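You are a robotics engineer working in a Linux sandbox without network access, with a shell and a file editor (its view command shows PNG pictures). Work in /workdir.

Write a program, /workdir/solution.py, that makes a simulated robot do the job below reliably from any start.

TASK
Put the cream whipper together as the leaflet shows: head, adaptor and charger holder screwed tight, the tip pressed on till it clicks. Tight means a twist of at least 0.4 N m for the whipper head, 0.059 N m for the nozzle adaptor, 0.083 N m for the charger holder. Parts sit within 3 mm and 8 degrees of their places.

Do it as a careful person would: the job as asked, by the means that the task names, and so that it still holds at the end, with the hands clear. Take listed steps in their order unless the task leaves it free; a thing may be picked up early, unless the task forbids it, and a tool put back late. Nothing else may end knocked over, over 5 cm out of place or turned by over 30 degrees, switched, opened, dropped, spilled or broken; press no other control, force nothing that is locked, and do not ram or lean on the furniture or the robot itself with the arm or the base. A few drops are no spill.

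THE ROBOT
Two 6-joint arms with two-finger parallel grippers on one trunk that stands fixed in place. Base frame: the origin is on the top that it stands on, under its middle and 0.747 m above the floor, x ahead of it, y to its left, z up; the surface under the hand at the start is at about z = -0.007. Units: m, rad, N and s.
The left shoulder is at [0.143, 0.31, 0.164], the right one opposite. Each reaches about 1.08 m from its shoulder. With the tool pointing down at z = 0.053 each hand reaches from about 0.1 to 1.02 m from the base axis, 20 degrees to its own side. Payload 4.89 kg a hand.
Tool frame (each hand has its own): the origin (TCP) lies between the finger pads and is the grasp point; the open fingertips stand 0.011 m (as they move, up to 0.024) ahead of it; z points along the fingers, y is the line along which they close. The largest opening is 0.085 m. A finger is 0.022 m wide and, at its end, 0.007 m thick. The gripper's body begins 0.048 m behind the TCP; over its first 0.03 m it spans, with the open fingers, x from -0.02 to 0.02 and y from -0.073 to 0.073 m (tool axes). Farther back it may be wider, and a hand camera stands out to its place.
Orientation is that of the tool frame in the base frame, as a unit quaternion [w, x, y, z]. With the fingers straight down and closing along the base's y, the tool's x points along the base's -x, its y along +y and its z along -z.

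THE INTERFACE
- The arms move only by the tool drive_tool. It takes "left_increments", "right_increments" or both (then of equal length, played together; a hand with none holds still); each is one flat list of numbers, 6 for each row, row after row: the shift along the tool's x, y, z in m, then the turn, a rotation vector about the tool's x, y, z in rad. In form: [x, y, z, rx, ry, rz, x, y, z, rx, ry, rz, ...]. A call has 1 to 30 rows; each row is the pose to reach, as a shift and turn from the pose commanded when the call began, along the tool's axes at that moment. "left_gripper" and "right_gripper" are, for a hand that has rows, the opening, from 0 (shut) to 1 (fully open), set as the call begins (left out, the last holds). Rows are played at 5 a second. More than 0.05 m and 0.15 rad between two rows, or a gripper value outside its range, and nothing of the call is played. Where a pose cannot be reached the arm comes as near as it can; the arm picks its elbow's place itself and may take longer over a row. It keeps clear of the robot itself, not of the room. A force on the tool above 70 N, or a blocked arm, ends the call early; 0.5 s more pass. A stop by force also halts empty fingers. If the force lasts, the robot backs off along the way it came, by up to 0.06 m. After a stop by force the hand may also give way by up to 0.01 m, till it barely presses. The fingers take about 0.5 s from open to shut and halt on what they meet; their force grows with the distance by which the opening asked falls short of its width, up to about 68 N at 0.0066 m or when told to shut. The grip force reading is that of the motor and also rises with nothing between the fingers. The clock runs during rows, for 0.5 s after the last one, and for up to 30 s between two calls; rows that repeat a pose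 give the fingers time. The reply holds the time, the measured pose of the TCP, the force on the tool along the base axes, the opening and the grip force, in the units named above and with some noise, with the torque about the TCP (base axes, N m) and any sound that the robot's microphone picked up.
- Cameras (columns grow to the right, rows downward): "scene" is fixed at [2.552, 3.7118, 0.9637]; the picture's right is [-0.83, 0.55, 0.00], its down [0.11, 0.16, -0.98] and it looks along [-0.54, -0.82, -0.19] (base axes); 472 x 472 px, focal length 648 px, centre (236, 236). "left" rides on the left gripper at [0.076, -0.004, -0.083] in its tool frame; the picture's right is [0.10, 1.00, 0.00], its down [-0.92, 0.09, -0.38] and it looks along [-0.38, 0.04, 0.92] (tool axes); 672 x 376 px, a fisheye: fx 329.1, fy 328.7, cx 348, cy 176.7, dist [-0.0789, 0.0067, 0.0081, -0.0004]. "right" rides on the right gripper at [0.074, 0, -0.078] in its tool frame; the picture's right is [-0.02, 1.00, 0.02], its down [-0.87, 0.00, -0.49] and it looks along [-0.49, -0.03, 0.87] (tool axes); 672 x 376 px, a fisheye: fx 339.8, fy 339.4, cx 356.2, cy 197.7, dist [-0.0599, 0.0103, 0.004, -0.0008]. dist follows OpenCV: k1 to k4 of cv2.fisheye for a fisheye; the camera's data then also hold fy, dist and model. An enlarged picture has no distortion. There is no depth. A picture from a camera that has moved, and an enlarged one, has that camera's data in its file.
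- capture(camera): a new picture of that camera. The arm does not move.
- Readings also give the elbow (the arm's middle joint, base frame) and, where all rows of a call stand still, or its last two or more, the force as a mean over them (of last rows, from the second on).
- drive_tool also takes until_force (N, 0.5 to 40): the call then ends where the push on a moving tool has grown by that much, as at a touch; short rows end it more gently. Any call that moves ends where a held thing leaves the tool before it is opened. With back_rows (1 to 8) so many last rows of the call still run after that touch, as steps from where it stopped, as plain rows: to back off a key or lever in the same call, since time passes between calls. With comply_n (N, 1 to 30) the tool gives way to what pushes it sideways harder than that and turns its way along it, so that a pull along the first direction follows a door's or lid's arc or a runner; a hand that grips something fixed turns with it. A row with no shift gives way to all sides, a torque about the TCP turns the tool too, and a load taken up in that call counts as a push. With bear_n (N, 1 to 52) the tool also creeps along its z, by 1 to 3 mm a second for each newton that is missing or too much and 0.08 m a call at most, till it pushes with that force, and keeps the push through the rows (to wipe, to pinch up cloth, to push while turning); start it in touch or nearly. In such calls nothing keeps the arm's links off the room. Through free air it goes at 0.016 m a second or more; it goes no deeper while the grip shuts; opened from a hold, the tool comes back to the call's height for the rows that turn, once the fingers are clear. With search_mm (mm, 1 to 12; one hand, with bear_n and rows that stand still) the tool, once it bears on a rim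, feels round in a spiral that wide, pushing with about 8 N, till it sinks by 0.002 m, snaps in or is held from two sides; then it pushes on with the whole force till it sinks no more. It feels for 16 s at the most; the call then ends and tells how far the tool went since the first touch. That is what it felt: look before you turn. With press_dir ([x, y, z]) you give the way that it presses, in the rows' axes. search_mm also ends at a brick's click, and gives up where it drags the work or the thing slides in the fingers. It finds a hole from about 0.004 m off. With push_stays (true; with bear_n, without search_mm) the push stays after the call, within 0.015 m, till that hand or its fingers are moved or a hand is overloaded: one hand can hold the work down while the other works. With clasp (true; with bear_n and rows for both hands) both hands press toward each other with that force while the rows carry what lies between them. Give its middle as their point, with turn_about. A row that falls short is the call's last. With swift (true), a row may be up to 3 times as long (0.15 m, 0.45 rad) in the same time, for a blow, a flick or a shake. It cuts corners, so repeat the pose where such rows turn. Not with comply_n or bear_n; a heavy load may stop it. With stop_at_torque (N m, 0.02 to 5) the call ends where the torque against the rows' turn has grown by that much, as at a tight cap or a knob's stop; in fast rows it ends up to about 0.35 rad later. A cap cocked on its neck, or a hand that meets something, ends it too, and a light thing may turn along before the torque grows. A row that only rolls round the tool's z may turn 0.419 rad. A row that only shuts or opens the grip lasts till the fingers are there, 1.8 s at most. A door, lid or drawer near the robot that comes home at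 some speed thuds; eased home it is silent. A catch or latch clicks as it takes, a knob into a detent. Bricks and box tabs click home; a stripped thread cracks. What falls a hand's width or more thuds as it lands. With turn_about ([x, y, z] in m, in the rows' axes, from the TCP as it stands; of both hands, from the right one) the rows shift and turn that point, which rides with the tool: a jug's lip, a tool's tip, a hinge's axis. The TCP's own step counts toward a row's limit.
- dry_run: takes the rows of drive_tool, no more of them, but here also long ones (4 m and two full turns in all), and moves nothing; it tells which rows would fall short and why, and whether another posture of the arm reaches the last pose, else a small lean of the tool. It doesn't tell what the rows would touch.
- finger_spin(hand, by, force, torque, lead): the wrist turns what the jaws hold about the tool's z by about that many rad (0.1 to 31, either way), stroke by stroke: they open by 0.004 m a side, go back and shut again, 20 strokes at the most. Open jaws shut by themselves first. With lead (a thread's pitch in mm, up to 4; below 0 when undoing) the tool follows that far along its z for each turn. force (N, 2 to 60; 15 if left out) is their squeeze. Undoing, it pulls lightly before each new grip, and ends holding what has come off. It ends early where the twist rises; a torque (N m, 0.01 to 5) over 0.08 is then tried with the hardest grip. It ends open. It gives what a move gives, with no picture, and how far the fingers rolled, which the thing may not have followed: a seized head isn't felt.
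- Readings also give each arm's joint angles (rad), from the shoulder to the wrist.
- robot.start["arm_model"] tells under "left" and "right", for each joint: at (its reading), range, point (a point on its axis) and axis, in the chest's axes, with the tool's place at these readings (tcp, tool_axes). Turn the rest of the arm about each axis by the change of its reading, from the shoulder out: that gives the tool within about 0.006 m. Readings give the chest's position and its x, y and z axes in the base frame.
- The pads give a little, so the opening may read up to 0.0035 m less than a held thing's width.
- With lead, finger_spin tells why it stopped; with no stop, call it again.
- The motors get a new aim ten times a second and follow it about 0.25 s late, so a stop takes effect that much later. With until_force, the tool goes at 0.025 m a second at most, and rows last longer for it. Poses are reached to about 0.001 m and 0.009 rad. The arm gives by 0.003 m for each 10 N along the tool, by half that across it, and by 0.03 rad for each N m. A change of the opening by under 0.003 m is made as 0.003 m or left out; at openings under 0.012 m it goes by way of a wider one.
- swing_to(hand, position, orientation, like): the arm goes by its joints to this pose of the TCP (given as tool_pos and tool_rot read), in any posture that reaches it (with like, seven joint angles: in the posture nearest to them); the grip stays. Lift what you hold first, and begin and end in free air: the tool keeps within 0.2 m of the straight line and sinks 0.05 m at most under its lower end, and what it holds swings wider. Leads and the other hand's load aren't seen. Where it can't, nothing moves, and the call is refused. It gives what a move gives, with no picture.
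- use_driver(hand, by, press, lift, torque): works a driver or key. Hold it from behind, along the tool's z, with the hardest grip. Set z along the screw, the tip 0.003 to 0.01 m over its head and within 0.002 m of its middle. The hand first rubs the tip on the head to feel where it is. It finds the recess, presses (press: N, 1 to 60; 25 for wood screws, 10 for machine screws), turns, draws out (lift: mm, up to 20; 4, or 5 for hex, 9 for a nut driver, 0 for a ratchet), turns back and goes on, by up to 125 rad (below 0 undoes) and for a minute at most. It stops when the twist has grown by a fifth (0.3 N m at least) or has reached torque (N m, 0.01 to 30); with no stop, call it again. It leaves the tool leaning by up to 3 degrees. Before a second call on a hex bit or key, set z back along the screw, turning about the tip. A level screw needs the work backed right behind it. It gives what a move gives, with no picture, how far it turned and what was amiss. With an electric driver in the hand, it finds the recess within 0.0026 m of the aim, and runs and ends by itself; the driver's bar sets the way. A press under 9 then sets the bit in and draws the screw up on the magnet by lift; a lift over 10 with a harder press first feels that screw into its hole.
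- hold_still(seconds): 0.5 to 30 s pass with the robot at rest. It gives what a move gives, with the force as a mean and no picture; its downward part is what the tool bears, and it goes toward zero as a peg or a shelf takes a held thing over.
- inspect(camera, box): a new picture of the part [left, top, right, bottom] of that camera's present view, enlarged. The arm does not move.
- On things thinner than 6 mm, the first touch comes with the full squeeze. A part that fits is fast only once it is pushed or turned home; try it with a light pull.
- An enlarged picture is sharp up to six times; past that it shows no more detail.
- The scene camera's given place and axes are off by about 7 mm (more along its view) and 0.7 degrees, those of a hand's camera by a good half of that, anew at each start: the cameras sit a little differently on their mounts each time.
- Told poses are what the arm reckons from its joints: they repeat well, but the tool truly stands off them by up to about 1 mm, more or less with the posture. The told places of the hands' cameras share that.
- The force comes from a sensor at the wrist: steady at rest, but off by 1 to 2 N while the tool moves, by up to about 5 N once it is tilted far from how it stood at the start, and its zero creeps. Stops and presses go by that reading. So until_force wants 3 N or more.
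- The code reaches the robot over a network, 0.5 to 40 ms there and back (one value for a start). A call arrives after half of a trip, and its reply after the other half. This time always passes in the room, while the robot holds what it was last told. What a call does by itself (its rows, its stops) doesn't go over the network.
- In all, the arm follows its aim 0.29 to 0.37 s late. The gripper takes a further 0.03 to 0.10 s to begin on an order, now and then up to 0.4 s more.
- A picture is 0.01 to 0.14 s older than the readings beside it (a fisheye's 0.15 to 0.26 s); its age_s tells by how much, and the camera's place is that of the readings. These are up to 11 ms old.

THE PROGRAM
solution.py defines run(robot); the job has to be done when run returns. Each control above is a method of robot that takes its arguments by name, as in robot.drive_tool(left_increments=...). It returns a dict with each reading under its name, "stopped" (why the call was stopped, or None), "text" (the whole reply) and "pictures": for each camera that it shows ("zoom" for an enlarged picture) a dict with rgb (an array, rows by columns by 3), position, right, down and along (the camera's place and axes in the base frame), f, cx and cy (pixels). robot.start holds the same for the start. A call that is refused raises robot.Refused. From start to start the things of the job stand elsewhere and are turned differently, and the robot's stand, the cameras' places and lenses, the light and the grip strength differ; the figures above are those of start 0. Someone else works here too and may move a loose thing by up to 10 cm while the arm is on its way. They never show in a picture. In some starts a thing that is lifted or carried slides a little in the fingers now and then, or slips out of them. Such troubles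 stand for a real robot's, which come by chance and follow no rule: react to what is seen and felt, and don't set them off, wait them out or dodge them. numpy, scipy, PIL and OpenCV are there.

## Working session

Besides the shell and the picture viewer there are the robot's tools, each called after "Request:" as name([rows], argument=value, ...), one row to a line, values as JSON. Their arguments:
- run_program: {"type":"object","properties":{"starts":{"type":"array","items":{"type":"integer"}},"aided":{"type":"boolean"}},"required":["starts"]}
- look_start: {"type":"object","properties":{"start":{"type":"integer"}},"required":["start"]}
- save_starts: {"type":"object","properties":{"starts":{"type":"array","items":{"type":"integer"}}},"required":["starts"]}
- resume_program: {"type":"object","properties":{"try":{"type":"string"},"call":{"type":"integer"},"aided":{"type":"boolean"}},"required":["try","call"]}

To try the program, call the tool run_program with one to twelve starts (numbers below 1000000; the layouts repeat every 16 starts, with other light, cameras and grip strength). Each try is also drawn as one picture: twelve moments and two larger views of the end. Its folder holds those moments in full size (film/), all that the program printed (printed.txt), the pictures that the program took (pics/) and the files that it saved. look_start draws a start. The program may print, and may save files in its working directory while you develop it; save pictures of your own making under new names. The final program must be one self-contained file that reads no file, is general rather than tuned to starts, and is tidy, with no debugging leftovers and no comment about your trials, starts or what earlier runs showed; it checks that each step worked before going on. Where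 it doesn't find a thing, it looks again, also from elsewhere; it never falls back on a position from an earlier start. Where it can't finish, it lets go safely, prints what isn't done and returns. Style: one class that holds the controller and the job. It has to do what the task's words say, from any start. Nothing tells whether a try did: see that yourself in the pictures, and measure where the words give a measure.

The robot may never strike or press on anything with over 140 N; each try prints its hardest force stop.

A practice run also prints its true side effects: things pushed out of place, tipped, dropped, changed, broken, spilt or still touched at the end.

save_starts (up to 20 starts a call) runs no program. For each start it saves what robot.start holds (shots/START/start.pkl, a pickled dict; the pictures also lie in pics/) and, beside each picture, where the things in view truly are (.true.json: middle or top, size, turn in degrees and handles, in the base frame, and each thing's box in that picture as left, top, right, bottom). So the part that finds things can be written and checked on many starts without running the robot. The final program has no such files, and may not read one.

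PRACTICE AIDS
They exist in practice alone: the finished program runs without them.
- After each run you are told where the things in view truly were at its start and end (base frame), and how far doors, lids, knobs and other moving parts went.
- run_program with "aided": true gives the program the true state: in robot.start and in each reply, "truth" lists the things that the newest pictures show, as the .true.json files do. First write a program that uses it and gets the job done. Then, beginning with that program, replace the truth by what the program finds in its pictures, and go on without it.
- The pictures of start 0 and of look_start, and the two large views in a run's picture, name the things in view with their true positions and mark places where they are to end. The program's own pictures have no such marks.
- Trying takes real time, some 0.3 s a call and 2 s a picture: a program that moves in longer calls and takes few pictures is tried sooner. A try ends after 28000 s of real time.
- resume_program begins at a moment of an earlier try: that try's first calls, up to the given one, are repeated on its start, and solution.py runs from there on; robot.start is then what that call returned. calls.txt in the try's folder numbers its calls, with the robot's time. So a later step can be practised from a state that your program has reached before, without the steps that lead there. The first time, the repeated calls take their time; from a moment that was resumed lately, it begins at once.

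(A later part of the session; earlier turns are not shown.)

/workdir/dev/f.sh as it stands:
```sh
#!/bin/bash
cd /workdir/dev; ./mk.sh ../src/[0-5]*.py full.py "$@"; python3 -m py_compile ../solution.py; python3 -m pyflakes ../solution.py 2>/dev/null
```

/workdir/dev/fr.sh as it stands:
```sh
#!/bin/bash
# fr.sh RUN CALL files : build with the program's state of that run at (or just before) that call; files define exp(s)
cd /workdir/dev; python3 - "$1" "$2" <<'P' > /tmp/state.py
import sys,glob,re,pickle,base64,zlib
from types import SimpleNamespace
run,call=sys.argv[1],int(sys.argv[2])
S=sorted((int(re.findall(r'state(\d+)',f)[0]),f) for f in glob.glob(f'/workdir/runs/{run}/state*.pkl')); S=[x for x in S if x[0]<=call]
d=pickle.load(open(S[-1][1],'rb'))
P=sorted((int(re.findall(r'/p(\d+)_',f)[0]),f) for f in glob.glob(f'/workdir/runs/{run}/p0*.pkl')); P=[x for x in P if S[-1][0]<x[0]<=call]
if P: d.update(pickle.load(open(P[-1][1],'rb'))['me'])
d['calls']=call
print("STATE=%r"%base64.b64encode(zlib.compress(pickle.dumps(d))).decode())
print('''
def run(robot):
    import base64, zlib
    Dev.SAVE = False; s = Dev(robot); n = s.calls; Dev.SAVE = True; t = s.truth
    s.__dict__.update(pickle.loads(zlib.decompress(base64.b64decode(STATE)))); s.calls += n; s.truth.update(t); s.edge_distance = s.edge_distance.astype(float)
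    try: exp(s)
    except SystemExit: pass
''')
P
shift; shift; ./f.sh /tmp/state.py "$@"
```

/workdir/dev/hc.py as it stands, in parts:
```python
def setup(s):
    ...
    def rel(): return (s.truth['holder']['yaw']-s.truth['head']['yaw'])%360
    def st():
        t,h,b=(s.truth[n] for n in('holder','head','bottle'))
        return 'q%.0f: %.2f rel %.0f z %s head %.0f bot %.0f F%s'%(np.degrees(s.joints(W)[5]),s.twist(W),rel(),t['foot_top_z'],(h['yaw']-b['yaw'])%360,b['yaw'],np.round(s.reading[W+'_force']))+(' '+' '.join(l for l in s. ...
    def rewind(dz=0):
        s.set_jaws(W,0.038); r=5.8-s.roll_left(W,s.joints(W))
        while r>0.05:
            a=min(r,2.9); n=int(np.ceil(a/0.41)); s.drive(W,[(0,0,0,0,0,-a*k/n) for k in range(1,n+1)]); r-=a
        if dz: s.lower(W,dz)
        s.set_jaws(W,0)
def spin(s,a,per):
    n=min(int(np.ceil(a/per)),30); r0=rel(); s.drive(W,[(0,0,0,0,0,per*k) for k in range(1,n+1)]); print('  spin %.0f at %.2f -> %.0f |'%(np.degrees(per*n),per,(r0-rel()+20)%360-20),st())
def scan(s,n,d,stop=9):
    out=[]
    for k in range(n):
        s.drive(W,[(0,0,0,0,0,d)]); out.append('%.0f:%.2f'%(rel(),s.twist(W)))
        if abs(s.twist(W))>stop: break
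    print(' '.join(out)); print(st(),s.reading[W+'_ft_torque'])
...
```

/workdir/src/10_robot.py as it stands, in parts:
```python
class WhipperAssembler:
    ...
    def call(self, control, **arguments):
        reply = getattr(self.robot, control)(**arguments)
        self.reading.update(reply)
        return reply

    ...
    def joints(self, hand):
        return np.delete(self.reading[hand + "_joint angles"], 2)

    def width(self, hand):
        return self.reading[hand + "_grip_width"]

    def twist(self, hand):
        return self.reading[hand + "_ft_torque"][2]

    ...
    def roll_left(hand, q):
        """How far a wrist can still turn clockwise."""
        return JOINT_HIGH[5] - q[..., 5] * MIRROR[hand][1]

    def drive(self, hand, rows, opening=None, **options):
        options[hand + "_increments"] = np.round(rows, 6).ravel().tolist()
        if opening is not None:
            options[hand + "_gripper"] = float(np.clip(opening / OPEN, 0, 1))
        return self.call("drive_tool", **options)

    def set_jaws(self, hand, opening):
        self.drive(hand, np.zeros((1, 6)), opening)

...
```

View /workdir/dbg/a.png

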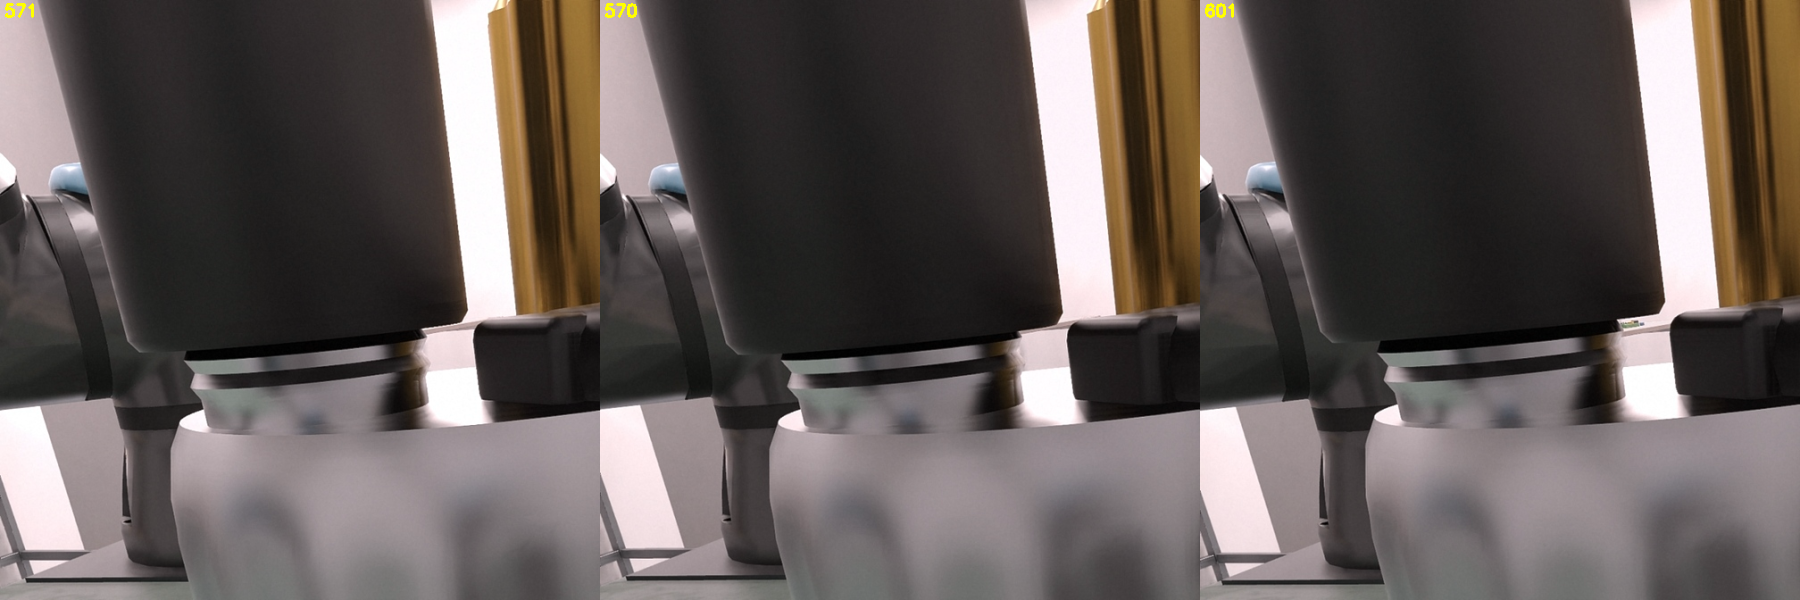

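```bash
cd /workdir/dev
cat > h8.py <<'E'
def exp(s):
    setup(s); print('rewind only'); rewind(); scan(s,30,0.035,0.45)
    print('back, wait'); scan(s,8,-0.13); s.set_jaws(W,0.06); s.call('hold_still',seconds=10); s.set_jaws(W,0); scan(s,45,0.035,0.45)
    print('0.8, regrip'); scan(s,6,0.035,0.75); rewind(); scan(s,20,0.035,0.45)
E
./fr.sh 041_start1 562 hc.py h8.py
```

```text
(no output)
```

Request:
resume_program(try="041_start1", call=562, aided=true)

```text
start 1: the program ran to its end; ended at 1118 s after 37 calls; force stops 0; side effects: whipper bottle is still touched; whipper holder is still touched; picture: runs/049_start1/film.png
truly, at the start (base frame, m): whipper bottle middle [0.195, 0.161, 0.063], turned 116.0 degrees; head gasket middle [0.233, 0.067, 0.002], turned -128.0 degrees; valve piston middle [0.311, 0.137, 0.009], turned -35.0 degrees; gas charger middle [0.202, 0.001, 0.03], turned 1.0 degrees; whipper head middle [0.356, 0.236, 0.019], turned 43.0 degrees; nozzle adaptor middle [0.471, 0.062, 0.008], turned 171.0 degrees; charger holder middle [0.459, 0.143, 0.011], turned -126.0 degrees; piping tip middle [0.246, -0.069, 0.006], turned 174.0 degrees; leaflet middle [0.646, 0.035, 0.126], turned -94.0 degrees; grey drying board middle [0.357, -0.152, 0.005], turned -72.0 degrees
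truly, at the end (base frame, m): whipper bottle middle [0.454, -0.109, 0.063], turned 151.0 degrees; whipper head middle [0.465, -0.117, 0.137], turned -129.0 degrees; nozzle adaptor middle [0.466, -0.096, 0.164], turned -111.0 degrees; charger holder middle [0.445, -0.122, 0.189], turned -164.0 degrees; piping tip middle [0.246, -0.069, 0.006], turned 174.0 degrees; grey drying board middle [0.357, -0.152, 0.005], turned -72.0 degrees; leaflet middle [0.646, 0.035, 0.126], turned -94.0 degrees
rewind only
328:0.14 326:0.22 324:0.35 324:0.51
q155: 0.51 rel 324 z [0.15, 0.227] head 80 bot 151 F[-1. -0.  1.]  [0.0, -0.12, 0.51]
back, wait
328:-0.04 336:-0.01 342:-0.09 342:-0.03 343:-0.06 343:-0.04 343:-0.02 343:-0.02
q175: -0.02 rel 343 z [0.15, 0.227] head 80 bot 152 F[-6. -3.  1.]  [-0.05, -0.08, -0.02]
339:0.00 337:-0.01 335:0.01 333:0.00 331:0.03 329:0.08 327:0.25 325:0.45 325:0.67
q158: 0.67 rel 325 z [0.15, 0.227] head 80 bot 151 F[-5. -3.  2.]  [-0.08, 0.2, 0.67]
0.8, regrip
323:0.86
q157: 0.86 rel 323 z [0.15, 0.227] head 80 bot 151 F[-5. -3.  3.]  [-0.05, 0.22, 0.86]
327:0.20 326:0.34 325:0.52
q154: 0.52 rel 325 z [0.15, 0.227] head 80 bot 151 F[-5. -1.  4.]  [-0.03, 0.29, 0.52]
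```

```bash
cd /workdir/dev; cat > h9.py <<'E'
def exp(s):
    setup(s); print(st())
    for k in range(10):
        if s.roll_left(W,s.joints(W))<2.9: rewind(0.002)
        r0=rel(); r=s.drive(W,[(0,0,0,0,0,0.1*k) for k in range(1,29)],stop_at_torque=0.35); print('turned',(r0-rel())%360,st())
        if r['stopped']: break
    scan(s,5,0.035,0.45)
E
./fr.sh 041_start1 555 hc.py h9.py
```

```text
(no output)
```

Request:
resume_program(try="041_start1", call=555, aided=true)

```text
start 1: the program ran to its end; ended at 1068 s after 21 calls; force stops 0; side effects: whipper bottle is still touched; whipper holder is still touched; picture: runs/050_start1/film.png
truly, at the start (base frame, m): whipper bottle middle [0.195, 0.161, 0.063], turned 116.0 degrees; head gasket middle [0.233, 0.067, 0.002], turned -128.0 degrees; valve piston middle [0.311, 0.137, 0.009], turned -35.0 degrees; gas charger middle [0.202, 0.001, 0.03], turned 1.0 degrees; whipper head middle [0.356, 0.236, 0.019], turned 43.0 degrees; nozzle adaptor middle [0.471, 0.062, 0.008], turned 171.0 degrees; charger holder middle [0.459, 0.143, 0.011], turned -126.0 degrees; piping tip middle [0.246, -0.069, 0.006], turned 174.0 degrees; leaflet middle [0.646, 0.035, 0.126], turned -94.0 degrees; grey drying board middle [0.357, -0.152, 0.005], turned -72.0 degrees
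truly, at the end (base frame, m): whipper bottle middle [0.453, -0.11, 0.063], turned 151.0 degrees; whipper head middle [0.463, -0.118, 0.137], turned -128.0 degrees; nozzle adaptor middle [0.464, -0.097, 0.164], turned -110.0 degrees; charger holder middle [0.443, -0.123, 0.188], turned -165.0 degrees; piping tip middle [0.246, -0.069, 0.006], turned 174.0 degrees; grey drying board middle [0.357, -0.152, 0.005], turned -72.0 degrees; leaflet middle [0.646, 0.035, 0.126], turned -94.0 degrees
q168: 0.00 rel 287 z [0.154, 0.23] head 82 bot 152 F[1. 1. 2.] 
turned 161.0 q8: -0.01 rel 126 z [0.153, 0.229] head 82 bot 152 F[-1.  2.  1.] 
turned 159.0 q-152: -0.01 rel 327 z [0.152, 0.229] head 82 bot 152 F[1. 0. 0.] 
turned 161.0 q1: -0.01 rel 165 z [0.151, 0.228] head 82 bot 152 F[ 1.  0. -1.] 
turned 161.0 q-159: 0.01 rel 4 z [0.15, 0.227] head 82 bot 152 F[  5.  -3. -12.] 
turned 37.0 q123: 0.07 rel 327 z [0.15, 0.227] head 81 bot 152 F[-1.  1.  0.] stopped in row 9 (left hand): the torque grew by the amount asked; the commanded pose is now the measured one
325:0.26 325:0.42 323:0.62
q118: 0.62 rel 323 z [0.15, 0.227] head 81 bot 151 F[-0.  0.  1.]  [-0.09, -0.09, 0.62]
```

```bash
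cd /workdir/dev; cat > h10.py <<'E'
def exp(s):
    setup(s); print(st())
    print('backwards'); scan(s,14,-0.035,0.4); scan(s,int((rel()-305)/2),0.035)
    print('regrip'); s.set_jaws(W,0.038); print(st()); s.set_jaws(W,0); scan(s,10,0.035,0.45)
    print('rewind'); rewind(); scan(s,10,0.035,0.45)
    print('force, rewind'); scan(s,6,0.035,1.0); s.set_jaws(W,0.038); print(s.reading['text']); rewind(); scan(s,20,0.035,0.45)
E
./fr.sh 041_start1 555 hc.py h10.py
```

```text
(no output)
```

Request:
resume_program(try="043_start1", call=579, aided=true)

```text
start 1: the program ran to its end; ended at 1128 s after 44 calls; force stops 0; side effects: whipper bottle is still touched; whipper holder is still touched; picture: runs/051_start1/film.png
truly, at the start (base frame, m): whipper bottle middle [0.195, 0.161, 0.063], turned 116.0 degrees; head gasket middle [0.233, 0.067, 0.002], turned -128.0 degrees; valve piston middle [0.311, 0.137, 0.009], turned -35.0 degrees; gas charger middle [0.202, 0.001, 0.03], turned 1.0 degrees; whipper head middle [0.356, 0.236, 0.019], turned 43.0 degrees; nozzle adaptor middle [0.471, 0.062, 0.008], turned 171.0 degrees; charger holder middle [0.459, 0.143, 0.011], turned -126.0 degrees; piping tip middle [0.246, -0.069, 0.006], turned 174.0 degrees; leaflet middle [0.646, 0.035, 0.126], turned -94.0 degrees; grey drying board middle [0.357, -0.152, 0.005], turned -72.0 degrees
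truly, at the end (base frame, m): whipper bottle middle [0.454, -0.11, 0.063], turned 151.0 degrees; whipper head middle [0.463, -0.118, 0.137], turned -130.0 degrees; nozzle adaptor middle [0.465, -0.097, 0.164], turned -112.0 degrees; charger holder middle [0.443, -0.122, 0.188], turned 163.0 degrees; piping tip middle [0.246, -0.069, 0.006], turned 174.0 degrees; grey drying board middle [0.357, -0.152, 0.005], turned -72.0 degrees; leaflet middle [0.646, 0.035, 0.126], turned -94.0 degrees
q-12: 0.01 rel 306 z [0.15, 0.226] head 79 bot 152 F[-1.  1.  0.] 
backwards
308:-0.01 310:-0.02 312:-0.01 313:-0.07 315:-0.17 317:-0.24 318:-0.41
q1: -0.41 rel 318 z [0.15, 0.226] head 79 bot 153 F[-1.  1.  0.]  [-0.08, -0.11, -0.41]
317:-0.24 315:-0.11 314:0.00 311:0.00 309:0.00 307:0.01
q-10: 0.01 rel 307 z [0.15, 0.226] head 80 bot 152 F[-0. -0.  1.]  [-0.05, -0.18, 0.01]
regrip
q-10: 0.00 rel 307 z [0.15, 0.226] head 80 bot 152 F[-0.  0.  1.] 
305:0.00 303:-0.01 301:-0.01 299:0.03 298:0.11 296:0.27 295:0.74
q-23: 0.74 rel 295 z [0.15, 0.226] head 79 bot 152 F[-0. -2.  2.]  [0.02, 0.47, 0.74]
rewind
298:0.12 296:0.19 295:0.27 293:0.46
q154: 0.46 rel 293 z [0.15, 0.226] head 80 bot 151 F[-1. -1.  3.]  [-0.03, 0.0, 0.46]
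force, rewind
293:0.77 291:0.90 292:1.12
q149: 1.12 rel 292 z [0.15, 0.226] head 79 bot 150 F[-3. -0.  4.]  [-0.18, 0.05, 1.12]
time_s: 1121.5
left_tool_pos: [0.4436, -0.1234, 0.2212]
left_tool_rot: [0.004, 0.8, -0.6, 0.007]
left_force: [-0.4, -0.2, 0.6]
left_mean force: [-0.72, -0.15, 0.6]
left_ft_torque: [0.03, -0.05, -0.01]
left_grip_width: 0.038
left_finger_force: 0.0
left_joint angles: [0.75, 0.403, 0.0, 1.407, 1.824, 1.564, 2.606]
left_elbow: [0.1771, 0.3011, 0.555]
right_tool_pos: [0.4569, -0.1226, 0.0683]
right_tool_rot: [-0.567, 0.422, 0.571, 0.417]
right_force: [-0.9, 1.8, -1.5]
right_mean force: [-0.49, 2.0, -1.78]
right_ft_torque: [0.2, 0.15, -0.2]
right_grip_width: 0.0585
right_finger_force: 84.0
right_joint angles: [-0.147, 0.634, 0.0, 1.97, 1.051, 0.449, 0.019]
right_elbow: [0.31, -0.4499, 0.507]
left joints allow a turn about the tool's z of: [5.585, -0.349]
chest position: [0.0, -0.0002, 0.1638]
chest axes: [[1.0, 0.0, 0.0], [0.0, 1.0, 0.0], [0.0, 0.0, 1.0]]
head pan, tilt: [0.208, 1.1]
297:0.13 296:0.22 295:0.39 293:0.54
q152: 0.54 rel 293 z [0.15, 0.226] head 79 bot 151 F[-1.  1.  0.]  [-0.01, -0.16, 0.54]
```

```bash
cd /workdir/dev; cat >> hc.py <<'E'
def soft(s):
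    """turn on by up to 36 deg; True if no corner resisted"""
    top=0; r0=rel()
    for k in range(12):
        s.drive(W,[(0,0,0,0,0,0.052)]); top=max(top,s.twist(W))
        if top>0.35: break
    print('   SOFT' if top<0.35 else '   hard',r0,st()); return top<0.35
E
cat > h11.py <<'E'
def exp(s):
    setup(s); print(st()); rewind()
    print('weak fast'); s.set_jaws(W,0.038); s.set_jaws(W,0.0225); print(s.reading[W+'_finger_force']); spin(s,2.8,0.41); spin(s,2.8,0.41); rewind()
    if soft(s): return
    for k in range(3):
        print('full fast'); spin(s,2.8,0.41); scan(s,3,-0.07)
        if soft(s): return
        print('rewind'); rewind()
        if soft(s): return
        print('full fast + rewind'); spin(s,2.8,0.41); rewind()
        if soft(s): return
E
./fr.sh 041_start1 555 hc.py h11.py
```

```text
(no output)
```

Request:
resume_program(try="043_start1", call=579, aided=true)

```text
start 1: the program ran to its end; ended at 1164 s after 68 calls; force stops 0; side effects: whipper bottle is still touched; whipper holder is still touched; picture: runs/052_start1/film.png
truly, at the start (base frame, m): whipper bottle middle [0.195, 0.161, 0.063], turned 116.0 degrees; head gasket middle [0.233, 0.067, 0.002], turned -128.0 degrees; valve piston middle [0.311, 0.137, 0.009], turned -35.0 degrees; gas charger middle [0.202, 0.001, 0.03], turned 1.0 degrees; whipper head middle [0.356, 0.236, 0.019], turned 43.0 degrees; nozzle adaptor middle [0.471, 0.062, 0.008], turned 171.0 degrees; charger holder middle [0.459, 0.143, 0.011], turned -126.0 degrees; piping tip middle [0.246, -0.069, 0.006], turned 174.0 degrees; leaflet middle [0.646, 0.035, 0.126], turned -94.0 degrees; grey drying board middle [0.357, -0.152, 0.005], turned -72.0 degrees
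truly, at the end (base frame, m): whipper bottle middle [0.453, -0.11, 0.063], turned 152.0 degrees; whipper head middle [0.463, -0.118, 0.137], turned -130.0 degrees; nozzle adaptor middle [0.465, -0.097, 0.164], turned -112.0 degrees; charger holder middle [0.443, -0.122, 0.188], turned 129.0 degrees; piping tip middle [0.246, -0.069, 0.006], turned 174.0 degrees; grey drying board middle [0.357, -0.152, 0.005], turned -72.0 degrees; leaflet middle [0.646, 0.035, 0.126], turned -94.0 degrees
q-12: 0.01 rel 306 z [0.15, 0.226] head 79 bot 152 F[-1.  1.  0.] 
weak fast
34.0
  spin 164 at 0.41 -> 12 | q-2: 0.42 rel 294 z [0.15, 0.226] head 79 bot 151 F[0. 1. 0.] 
  spin 164 at 0.41 -> 0 | q-167: 0.45 rel 294 z [0.15, 0.226] head 79 bot 151 F[-1.  1.  1.] 
   hard 300.0 q156: 0.38 rel 295 z [0.15, 0.226] head 79 bot 151 F[-1. -1.  0.] 
full fast
  spin 164 at 0.41 -> 3 | q-7: 0.92 rel 292 z [0.15, 0.226] head 79 bot 150 F[-0.  0.  0.] 
293:0.38 296:0.07 300:-0.02
q3: -0.02 rel 300 z [0.15, 0.226] head 79 bot 152 F[-0.  1.  0.]  [-0.08, -0.09, -0.02]
   hard 300.0 q-5: 0.52 rel 293 z [0.15, 0.226] head 79 bot 151 F[ 0. -1.  0.] 
rewind
   hard 299.0 q155: 0.37 rel 295 z [0.15, 0.226] head 79 bot 151 F[-1.  1.  1.] 
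full fast + rewind
  spin 164 at 0.41 -> 4 | q-8: 0.90 rel 291 z [0.15, 0.226] head 79 bot 150 F[-1.  0.  0.] 
   hard 300.0 q154: 0.57 rel 293 z [0.15, 0.226] head 78 bot 151 F[-1. -0.  1.] 
full fast
  spin 164 at 0.41 -> 1 | q-10: 0.85 rel 292 z [0.15, 0.226] head 78 bot 150 F[-0. -0. -0.] 
294:0.30 297:0.02 301:-0.02
q0: -0.02 rel 301 z [0.15, 0.226] head 78 bot 152 F[-1.  1.  1.]  [-0.07, -0.13, -0.02]
   hard 301.0 q-8: 0.38 rel 294 z [0.15, 0.226] head 78 bot 151 F[-1.  0.  1.] 
rewind
   hard 299.0 q154: 0.58 rel 293 z [0.15, 0.226] head 78 bot 151 F[-2.  0.  1.] 
full fast + rewind
  spin 164 at 0.41 -> 2 | q-10: 0.87 rel 291 z [0.15, 0.226] head 78 bot 150 F[-1. -1.  0.] 
   SOFT 295.0 q126: -0.05 rel 259 z [0.149, 0.226] head 78 bot 152 F[-4. -1.  1.]
```

```bash
cd /workdir/dev; tail -20 ../runs/052_start1/calls.txt | tr '\n' ';'; cat > h12.py <<'E'
def exp(s):
    setup(s); print(st(),s.width(W)); scan(s,8,-0.03); soft(s)
E
./fr.sh 041_start1 555 hc.py h12.py
```

```text
628 1145.5 s drive_tool;629 1146.3 s drive_tool;630 1147.1 s drive_tool;631 1149.1 s drive_tool;632 1150.1 s drive_tool;633 1152.3 s drive_tool;634 1153.1 s drive_tool;635 1154.1 s drive_tool;636 1154.9 s drive_tool;637 1155.7 s drive_tool;638 1156.5 s drive_tool;639 1157.3 s drive_tool;640 1158.1 s drive_tool;641 1158.9 s drive_tool;642 1159.8 s drive_tool;643 1160.5 s drive_tool;644 1161.3 s drive_tool;645 1162.2 s drive_tool;646 1163.0 s drive_tool;647 1163.8 s drive_tool;
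```

```bash
cd /workdir && ls dev src runs | head -150
```

```text
dev:
base.py
cal0.py
cmpz.py
col.py
devmix.py
e1.py
e10.py
e11.py
e12.py
e13.py
e14.py
e15.py
e16.py
e17.py
e18.py
e19.py
e2.py
e20.py
e21.py
e3.py
e4.py
e5.py
e6.py
e7.py
e8.py
e9.py
ed.py
exp.py
f.sh
fing.py
fr.sh
full.py
h1.py
h10.py
h11.py
h12.py
h2.py
h3.py
h4.py
h5.py
h6.py
h7.py
h8.py
h9.py
hc.py
hm.py
mk.sh
mont.py
mos.py
off.py
plot.py
pr.sh
rect.py
rect2.py
show.py
sv.py
t1.py
t10.py
t11.py
t2.py
t3.py
t4.py
t5.py
t6.py
t7.py
t8.py
t9.py
top.py
x.sh
xr.sh

runs:
002_start2
004_start1
005_start0
005_start1
006_start0
006_start10
006_start11
006_start12
006_start13
006_start14
006_start2
006_start3
006_start5
006_start6
007_start2
008_start2
009_start2
010_start2
011_start2
012_start2
013_start2
014_start2
015_start2
016_start2
017_start2
018_start1
018_start15
018_start17
018_start18
018_start2
018_start20
018_start31
018_start4
019_start18
020_start18
021_start18
022_start18
023_start18
024_start18
025_start18
026_start18
027_start18
028_start18
029_start18
030_start18
031_start18
032_start18
033_start18
034_start18
035_start18
036_start18
037_start18
038_start18
039_start18
040_start0
040_start1
040_start11
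040_start12
040_start14
040_start3
040_start4
040_start7
040_start8
040_start9
041_start1
041_start14
042_start1
043_start1
044_start1
045_start1
046_start1
047_start1
048_start1
049_start1
050_start1
051_start1
052_start1
```

```bash
cd /workdir && cat dev/fr.sh dev/f.sh dev/hc.py dev/h12.py dev/full.py
```

```text
#!/bin/bash
# fr.sh RUN CALL files : build with the program's state of that run at (or just before) that call; files define exp(s)
cd /workdir/dev; python3 - "$1" "$2" <<'P' > /tmp/state.py
import sys,glob,re,pickle,base64,zlib
from types import SimpleNamespace
run,call=sys.argv[1],int(sys.argv[2])
S=sorted((int(re.findall(r'state(\d+)',f)[0]),f) for f in glob.glob(f'/workdir/runs/{run}/state*.pkl')); S=[x for x in S if x[0]<=call]
d=pickle.load(open(S[-1][1],'rb'))
P=sorted((int(re.findall(r'/p(\d+)_',f)[0]),f) for f in glob.glob(f'/workdir/runs/{run}/p0*.pkl')); P=[x for x in P if S[-1][0]<x[0]<=call]
if P: d.update(pickle.load(open(P[-1][1],'rb'))['me'])
d['calls']=call
print("STATE=%r"%base64.b64encode(zlib.compress(pickle.dumps(d))).decode())
print('''
def run(robot):
    import base64, zlib
    Dev.SAVE = False; s = Dev(robot); n = s.calls; Dev.SAVE = True; t = s.truth
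    s.__dict__.update(pickle.loads(zlib.decompress(base64.b64decode(STATE)))); s.calls += n; s.truth.update(t); s.edge_distance = s.edge_distance.astype(float)
    try: exp(s)
    except SystemExit: pass
''')
P
shift; shift; ./f.sh /tmp/state.py "$@"
#!/bin/bash
cd /workdir/dev; ./mk.sh ../src/[0-5]*.py full.py "$@"; python3 -m py_compile ../solution.py; python3 -m pyflakes ../solution.py 2>/dev/null
def setup(s):
    global W,Hh,rel,st,rewind,foot
    W,Hh=s.worker,s.helper
    head=s.parts['head']; foot=placed(head,np.array([15.05,0,31])*MM*s.scale); s.SAVE=False
    s.zoom(Hh,foot,0.05); s.log=lambda *a: None
    def rel(): return (s.truth['holder']['yaw']-s.truth['head']['yaw'])%360
    def st():
        t,h,b=(s.truth[n] for n in('holder','head','bottle'))
        return 'q%.0f: %.2f rel %.0f z %s head %.0f bot %.0f F%s'%(np.degrees(s.joints(W)[5]),s.twist(W),rel(),t['foot_top_z'],(h['yaw']-b['yaw'])%360,b['yaw'],np.round(s.reading[W+'_force']))+(' '+' '.join(l for l in s.reading['text'].split('\n') if 'heard' in l or 'stopped' in l))
    def rewind(dz=0):
        s.set_jaws(W,0.038); r=5.8-s.roll_left(W,s.joints(W))
        while r>0.05:
            a=min(r,2.9); n=int(np.ceil(a/0.41)); s.drive(W,[(0,0,0,0,0,-a*k/n) for k in range(1,n+1)]); r-=a
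        if dz: s.lower(W,dz)
        s.set_jaws(W,0)
def spin(s,a,per):
    n=min(int(np.ceil(a/per)),30); r0=rel(); s.drive(W,[(0,0,0,0,0,per*k) for k in range(1,n+1)]); print('  spin %.0f at %.2f -> %.0f |'%(np.degrees(per*n),per,(r0-rel()+20)%360-20),st())
def scan(s,n,d,stop=9):
    out=[]
    for k in range(n):
        s.drive(W,[(0,0,0,0,0,d)]); out.append('%.0f:%.2f'%(rel(),s.twist(W)))
        if abs(s.twist(W))>stop: break
    print(' '.join(out)); print(st(),s.reading[W+'_ft_torque'])
def shot(s,tag):
    head=s.parts['head']; toblock=unit(head[:3,:3]@np.array([-9.85,7.9,0]))
    s.rest(); s.tag=tag; s.SAVE=True; s.zoom(Hh,foot+toblock*0.004+UP*0.004,0.021); print(tag,st(),s.reading[W+'_ft_torque'])
def soft(s):
    """turn on by up to 36 deg; True if no corner resisted"""
    top=0; r0=rel()
    for k in range(12):
        s.drive(W,[(0,0,0,0,0,0.052)]); top=max(top,s.twist(W))
        if top>0.35: break
    print('   SOFT' if top<0.35 else '   hard',r0,st()); return top<0.35
def exp(s):
    setup(s); print(st(),s.width(W)); scan(s,8,-0.03); soft(s)


import pickle, time, traceback, re
np.set_printoptions(precision=4, suppress=True, linewidth=200)
def mm(v): return '(' + ' '.join('%.1f' % (x * 1e3) for x in np.ravel(v)) + ')'
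class Dev(WhipperAssembler):
    n = 0; calls = 0; SAVE = True
    def __init__(s, robot):
        s.truth = {}; s.fresh = set(); s.t0 = time.time(); s.tag = ''; s.heed(robot.start); super().__init__(robot)
    def heed(s, r):
        if r.get('truth'):
            s.fresh = {t['name'].split()[-1] for t in r['truth']}
            for t in r['truth']: s.truth[t['name'].split()[-1]] = t
    def log(s, *a): print('#%d' % s.calls, *a)
    def call(s, control, **k):
        r = super().call(control, **k); s.heed(r); s.calls += 1
        extra = [re.sub(r'; the commanded pose.*', '', l) for l in r['text'].split('\n') if not l.startswith(('left_', 'right_', 'time_s', 'chest', 'head pan', 'left joints', 'right joints')) and 'of its own' not in l and l]
        opts = {a: (round(b, 3) if isinstance(b, float) else b) for a, b in k.items() if 'increments' not in a and a not in ('press_dir', 'turn_about', 'hand') and not ('gripper' in a and b > 0)}
        h = k.get('hand') or ('left' if 'left_increments' in k else 'right' if 'right_increments' in k else None)
        g = s.reading
        if h and (extra or opts): s.log('   .', h[0].upper(), opts, extra, mm(g[h + '_tool_pos']), 'F', g[h + '_force'], 'M', g[h + '_ft_torque'], 'w', g[h + '_grip_width'])
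        if control in ('capture', 'inspect') and s.SAVE:
            h = k['camera']; p = r['pictures']['zoom' if control == 'inspect' else h]
            who = [f.name for f in traceback.extract_stack() if f.name in ('calibrate', 'search', 'examine', 'sight', 'measure', 'measure_grip')]
            p = dict(p, rgb=cv2.imencode('.jpg', p['rgb'][..., :3], [cv2.IMWRITE_JPEG_QUALITY, 97])[1], hand=h, state={k: v for k, v in g.items() if k not in ('pictures', 'text', 'truth')}, truth=dict(s.truth), me=s.state(small=True), calls=s.calls)
            pickle.dump(p, open(f'p{s.calls:04d}_{who[-1] if who else "x"}_{s.tag}.pkl', 'wb'))
        return r
    KEYS = ('parts', 'last_seen', 'fitted', 'scale', 'table', 'walls', 'mount', 'table_tone', 'held', 'worker', 'helper', 'hold', 'site', 'truth', 'calls', 'leaflet', 'clutter', 'edge_distance')
    def state(s, small=False):
        d = {k: getattr(s, k) for k in s.KEYS[:-3 if small else None]}
        if not small: d['edge_distance'] = d['edge_distance'].astype(np.float16); d['reading0'] = {k: v for k, v in s.reading.items() if k not in ('pictures', 'text', 'truth')}
        return d
    def report(s, e):
        tb = traceback.extract_tb(e.__traceback__)
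        s.log('!! SETBACK', repr(e), '<'.join(f.name for f in tb[::-1] if 'super()' not in (f.line or '')))
        if not isinstance(e, RuntimeError): traceback.print_exc(); s.bug = True
    bug = False
    def recover(s):
        if s.bug: raise SystemExit
        super().recover()
    def off(s, n, F=None):
        if n not in s.fresh or (F is None and n not in s.parts): return ''
        t = s.truth[n]; F = s.parts[n] if F is None else F; c = np.array(t['centre'], float); a = np.radians(t['yaw'])
        if n == 'head' and t['tilt'] < 10:
            c = np.r_[c[:2], t['foot_top_z'][0]] - heading(a + np.pi / 2) * (t['size'][1] - t['size'][0]) / 2
            return 'ERR %s yaw %.0f tilt %d' % (mm(F[:3, 3] - c), (np.degrees(np.arctan2(F[1, 0], F[0, 0]) - a) + 180) % 360 - 180, t['tilt'])
        return 'ERR %s tilt %.0f/%d' % (mm(s.middle(n, F) - c), np.degrees(np.arccos(np.clip(F[2, 2], -1, 1))), t['tilt'])
    def fit_part(s, views, name, *a, **k):
        r = super().fit_part(views, name, *a, **k); s.qs.append(round(float(r[1]), 2)); return r
    qs = []
    def examine(s, n, p):
        s.tag = n; s.qs = []; r = super().examine(n, p); s.log('examine', n, mm(p), r, s.qs, s.off(n), 'scale %.3f' % s.scale if n == 'gasket' else ''); return r
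    def sight(s, h, n):
        s.tag = n; s.qs = []; b = s.parts[n]
        try: super().sight(h, n)
        finally: s.log('sight', h, n, s.qs, mm((s.parts[n] - b)[:3, 3]) if n in s.parts else '', s.off(n))
    def measure(s, n):
        s.tag = n; s.qs = []; b = s.parts[n]
        try: super().measure(n)
        finally: s.log('measure', n, s.qs, mm((s.parts[n] - b)[:3, 3]) if n in s.parts else '', s.off(n))
    def measure_grip(s, h):
        g = s.held[h]; s.tag = g.name; s.qs = []; b = g.frame
        try: return super().measure_grip(h)
        finally: s.log('grip', g.name, s.qs, mm((g.frame - b)[:3, 3]), '%.1fdeg' % np.degrees(np.linalg.norm(step_between(b, g.frame)[3:])), s.off(g.name, s.tool(h) @ g.frame))
    def feel_table(s, v):
        super().feel_table(v); t = s.truth.get('bottle'); s.log('table', mm(s.table), t and (t['foot_top_z'], 'scale %.3f' % (t['size'][2] / .122)))
    def choose_site(s):
        t = time.time(); r = super().choose_site(); s.log('SITE', r, s.helper, r and (mm(s.site), mm(s.parts['bottle'][:3, 3]), s.hold.round(2)), '%.0fs' % (time.time() - t)); return r
    def take(s, h, n, pick):
        s.log('TAKE', h, n, 'lean %.0f' % (np.degrees(np.arccos(-pick[2, 2].clip(-1, 1))) * np.sign(pick[2, 0] + 1e-6)), 'to axis %.0f' % np.degrees(np.arccos(np.clip(-pick[:3, 2] @ s.parts[n][:3, 2], -1, 1)))); super().take(h, n, pick)
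    def relocate(s, n, spots=None):
        s.log('RELOCATE', n); super().relocate(n, spots)
    def foot_above(s, h, stage):
        r = super().foot_above(h, stage)
        if stage < 2: s.log('foot', s.held[h].name, mm((s.tool(h) @ s.held[h].frame)[:3, 3] - s.seat(s.held[h].name, 1)))
        return r
    def twist(s, h): r = super().twist(h); s.tw.append(r); return r
    tw = []
    def tighten(s, n):
        s.tw = []; r = super().tighten(n); s.log('TWIST', n, '%.2f' % r, s.tw); return r
    def fasten(s, n):
        try: super().fasten(n)
        finally:
            if 'truth' in s.robot.start and 'bottle' in s.parts: s.tag = n; s.zoom(s.helper, s.parts['bottle'][:3, 3] + UP * .165 * s.scale, .06)
            if n in s.parts: s.log('HOME', n, mm(s.parts[n][2, 3] - s.seat(n, 2)[2]), s.off(n))
    def persist(s, step, *a):
        r = super().persist(step, *a); s.log('=====', step.__name__, *a, r, 'sim %.0fs real %.0fs' % (s.reading['time_s'], time.time() - s.t0))
        pickle.dump(s.state(), open(f'state{s.calls}.pkl', 'wb')); return r
def run(robot):
    try: Dev(robot).assemble()
    except SystemExit: pass
```

Request:
resume_program(try="052_start1", call=631, aided=true)

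```text
start 1: the program ran to its end; ended at 1159 s after 15 calls; force stops 0; side effects: whipper bottle is still touched; whipper holder is still touched; picture: runs/053_start1/film.png
truly, at the start (base frame, m): whipper bottle middle [0.195, 0.161, 0.063], turned 116.0 degrees; head gasket middle [0.233, 0.067, 0.002], turned -128.0 degrees; valve piston middle [0.311, 0.137, 0.009], turned -35.0 degrees; gas charger middle [0.202, 0.001, 0.03], turned 1.0 degrees; whipper head middle [0.356, 0.236, 0.019], turned 43.0 degrees; nozzle adaptor middle [0.471, 0.062, 0.008], turned 171.0 degrees; charger holder middle [0.459, 0.143, 0.011], turned -126.0 degrees; piping tip middle [0.246, -0.069, 0.006], turned 174.0 degrees; leaflet middle [0.646, 0.035, 0.126], turned -94.0 degrees; grey drying board middle [0.357, -0.152, 0.005], turned -72.0 degrees
truly, at the end (base frame, m): whipper bottle middle [0.454, -0.11, 0.063], turned 150.0 degrees; whipper head middle [0.463, -0.118, 0.137], turned -132.0 degrees; nozzle adaptor middle [0.465, -0.097, 0.164], turned -114.0 degrees; charger holder middle [0.443, -0.122, 0.188], turned 161.0 degrees; piping tip middle [0.246, -0.069, 0.006], turned 174.0 degrees; grey drying board middle [0.357, -0.152, 0.005], turned -72.0 degrees; leaflet middle [0.646, 0.035, 0.126], turned -94.0 degrees
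q-10: 0.87 rel 291 z [0.15, 0.226] head 78 bot 150 F[-1. -1.  0.]  0.0262
293:0.61 294:0.43 295:0.28 296:0.14 298:0.06 299:0.00 301:-0.02 303:-0.02
q2: -0.02 rel 303 z [0.15, 0.227] head 77 bot 152 F[-1.  1.  0.]  [-0.09, -0.1, -0.02]
   hard 303.0 q-9: 0.63 rel 293 z [0.15, 0.226] head 78 bot 150 F[-1.  0.  0.]
```

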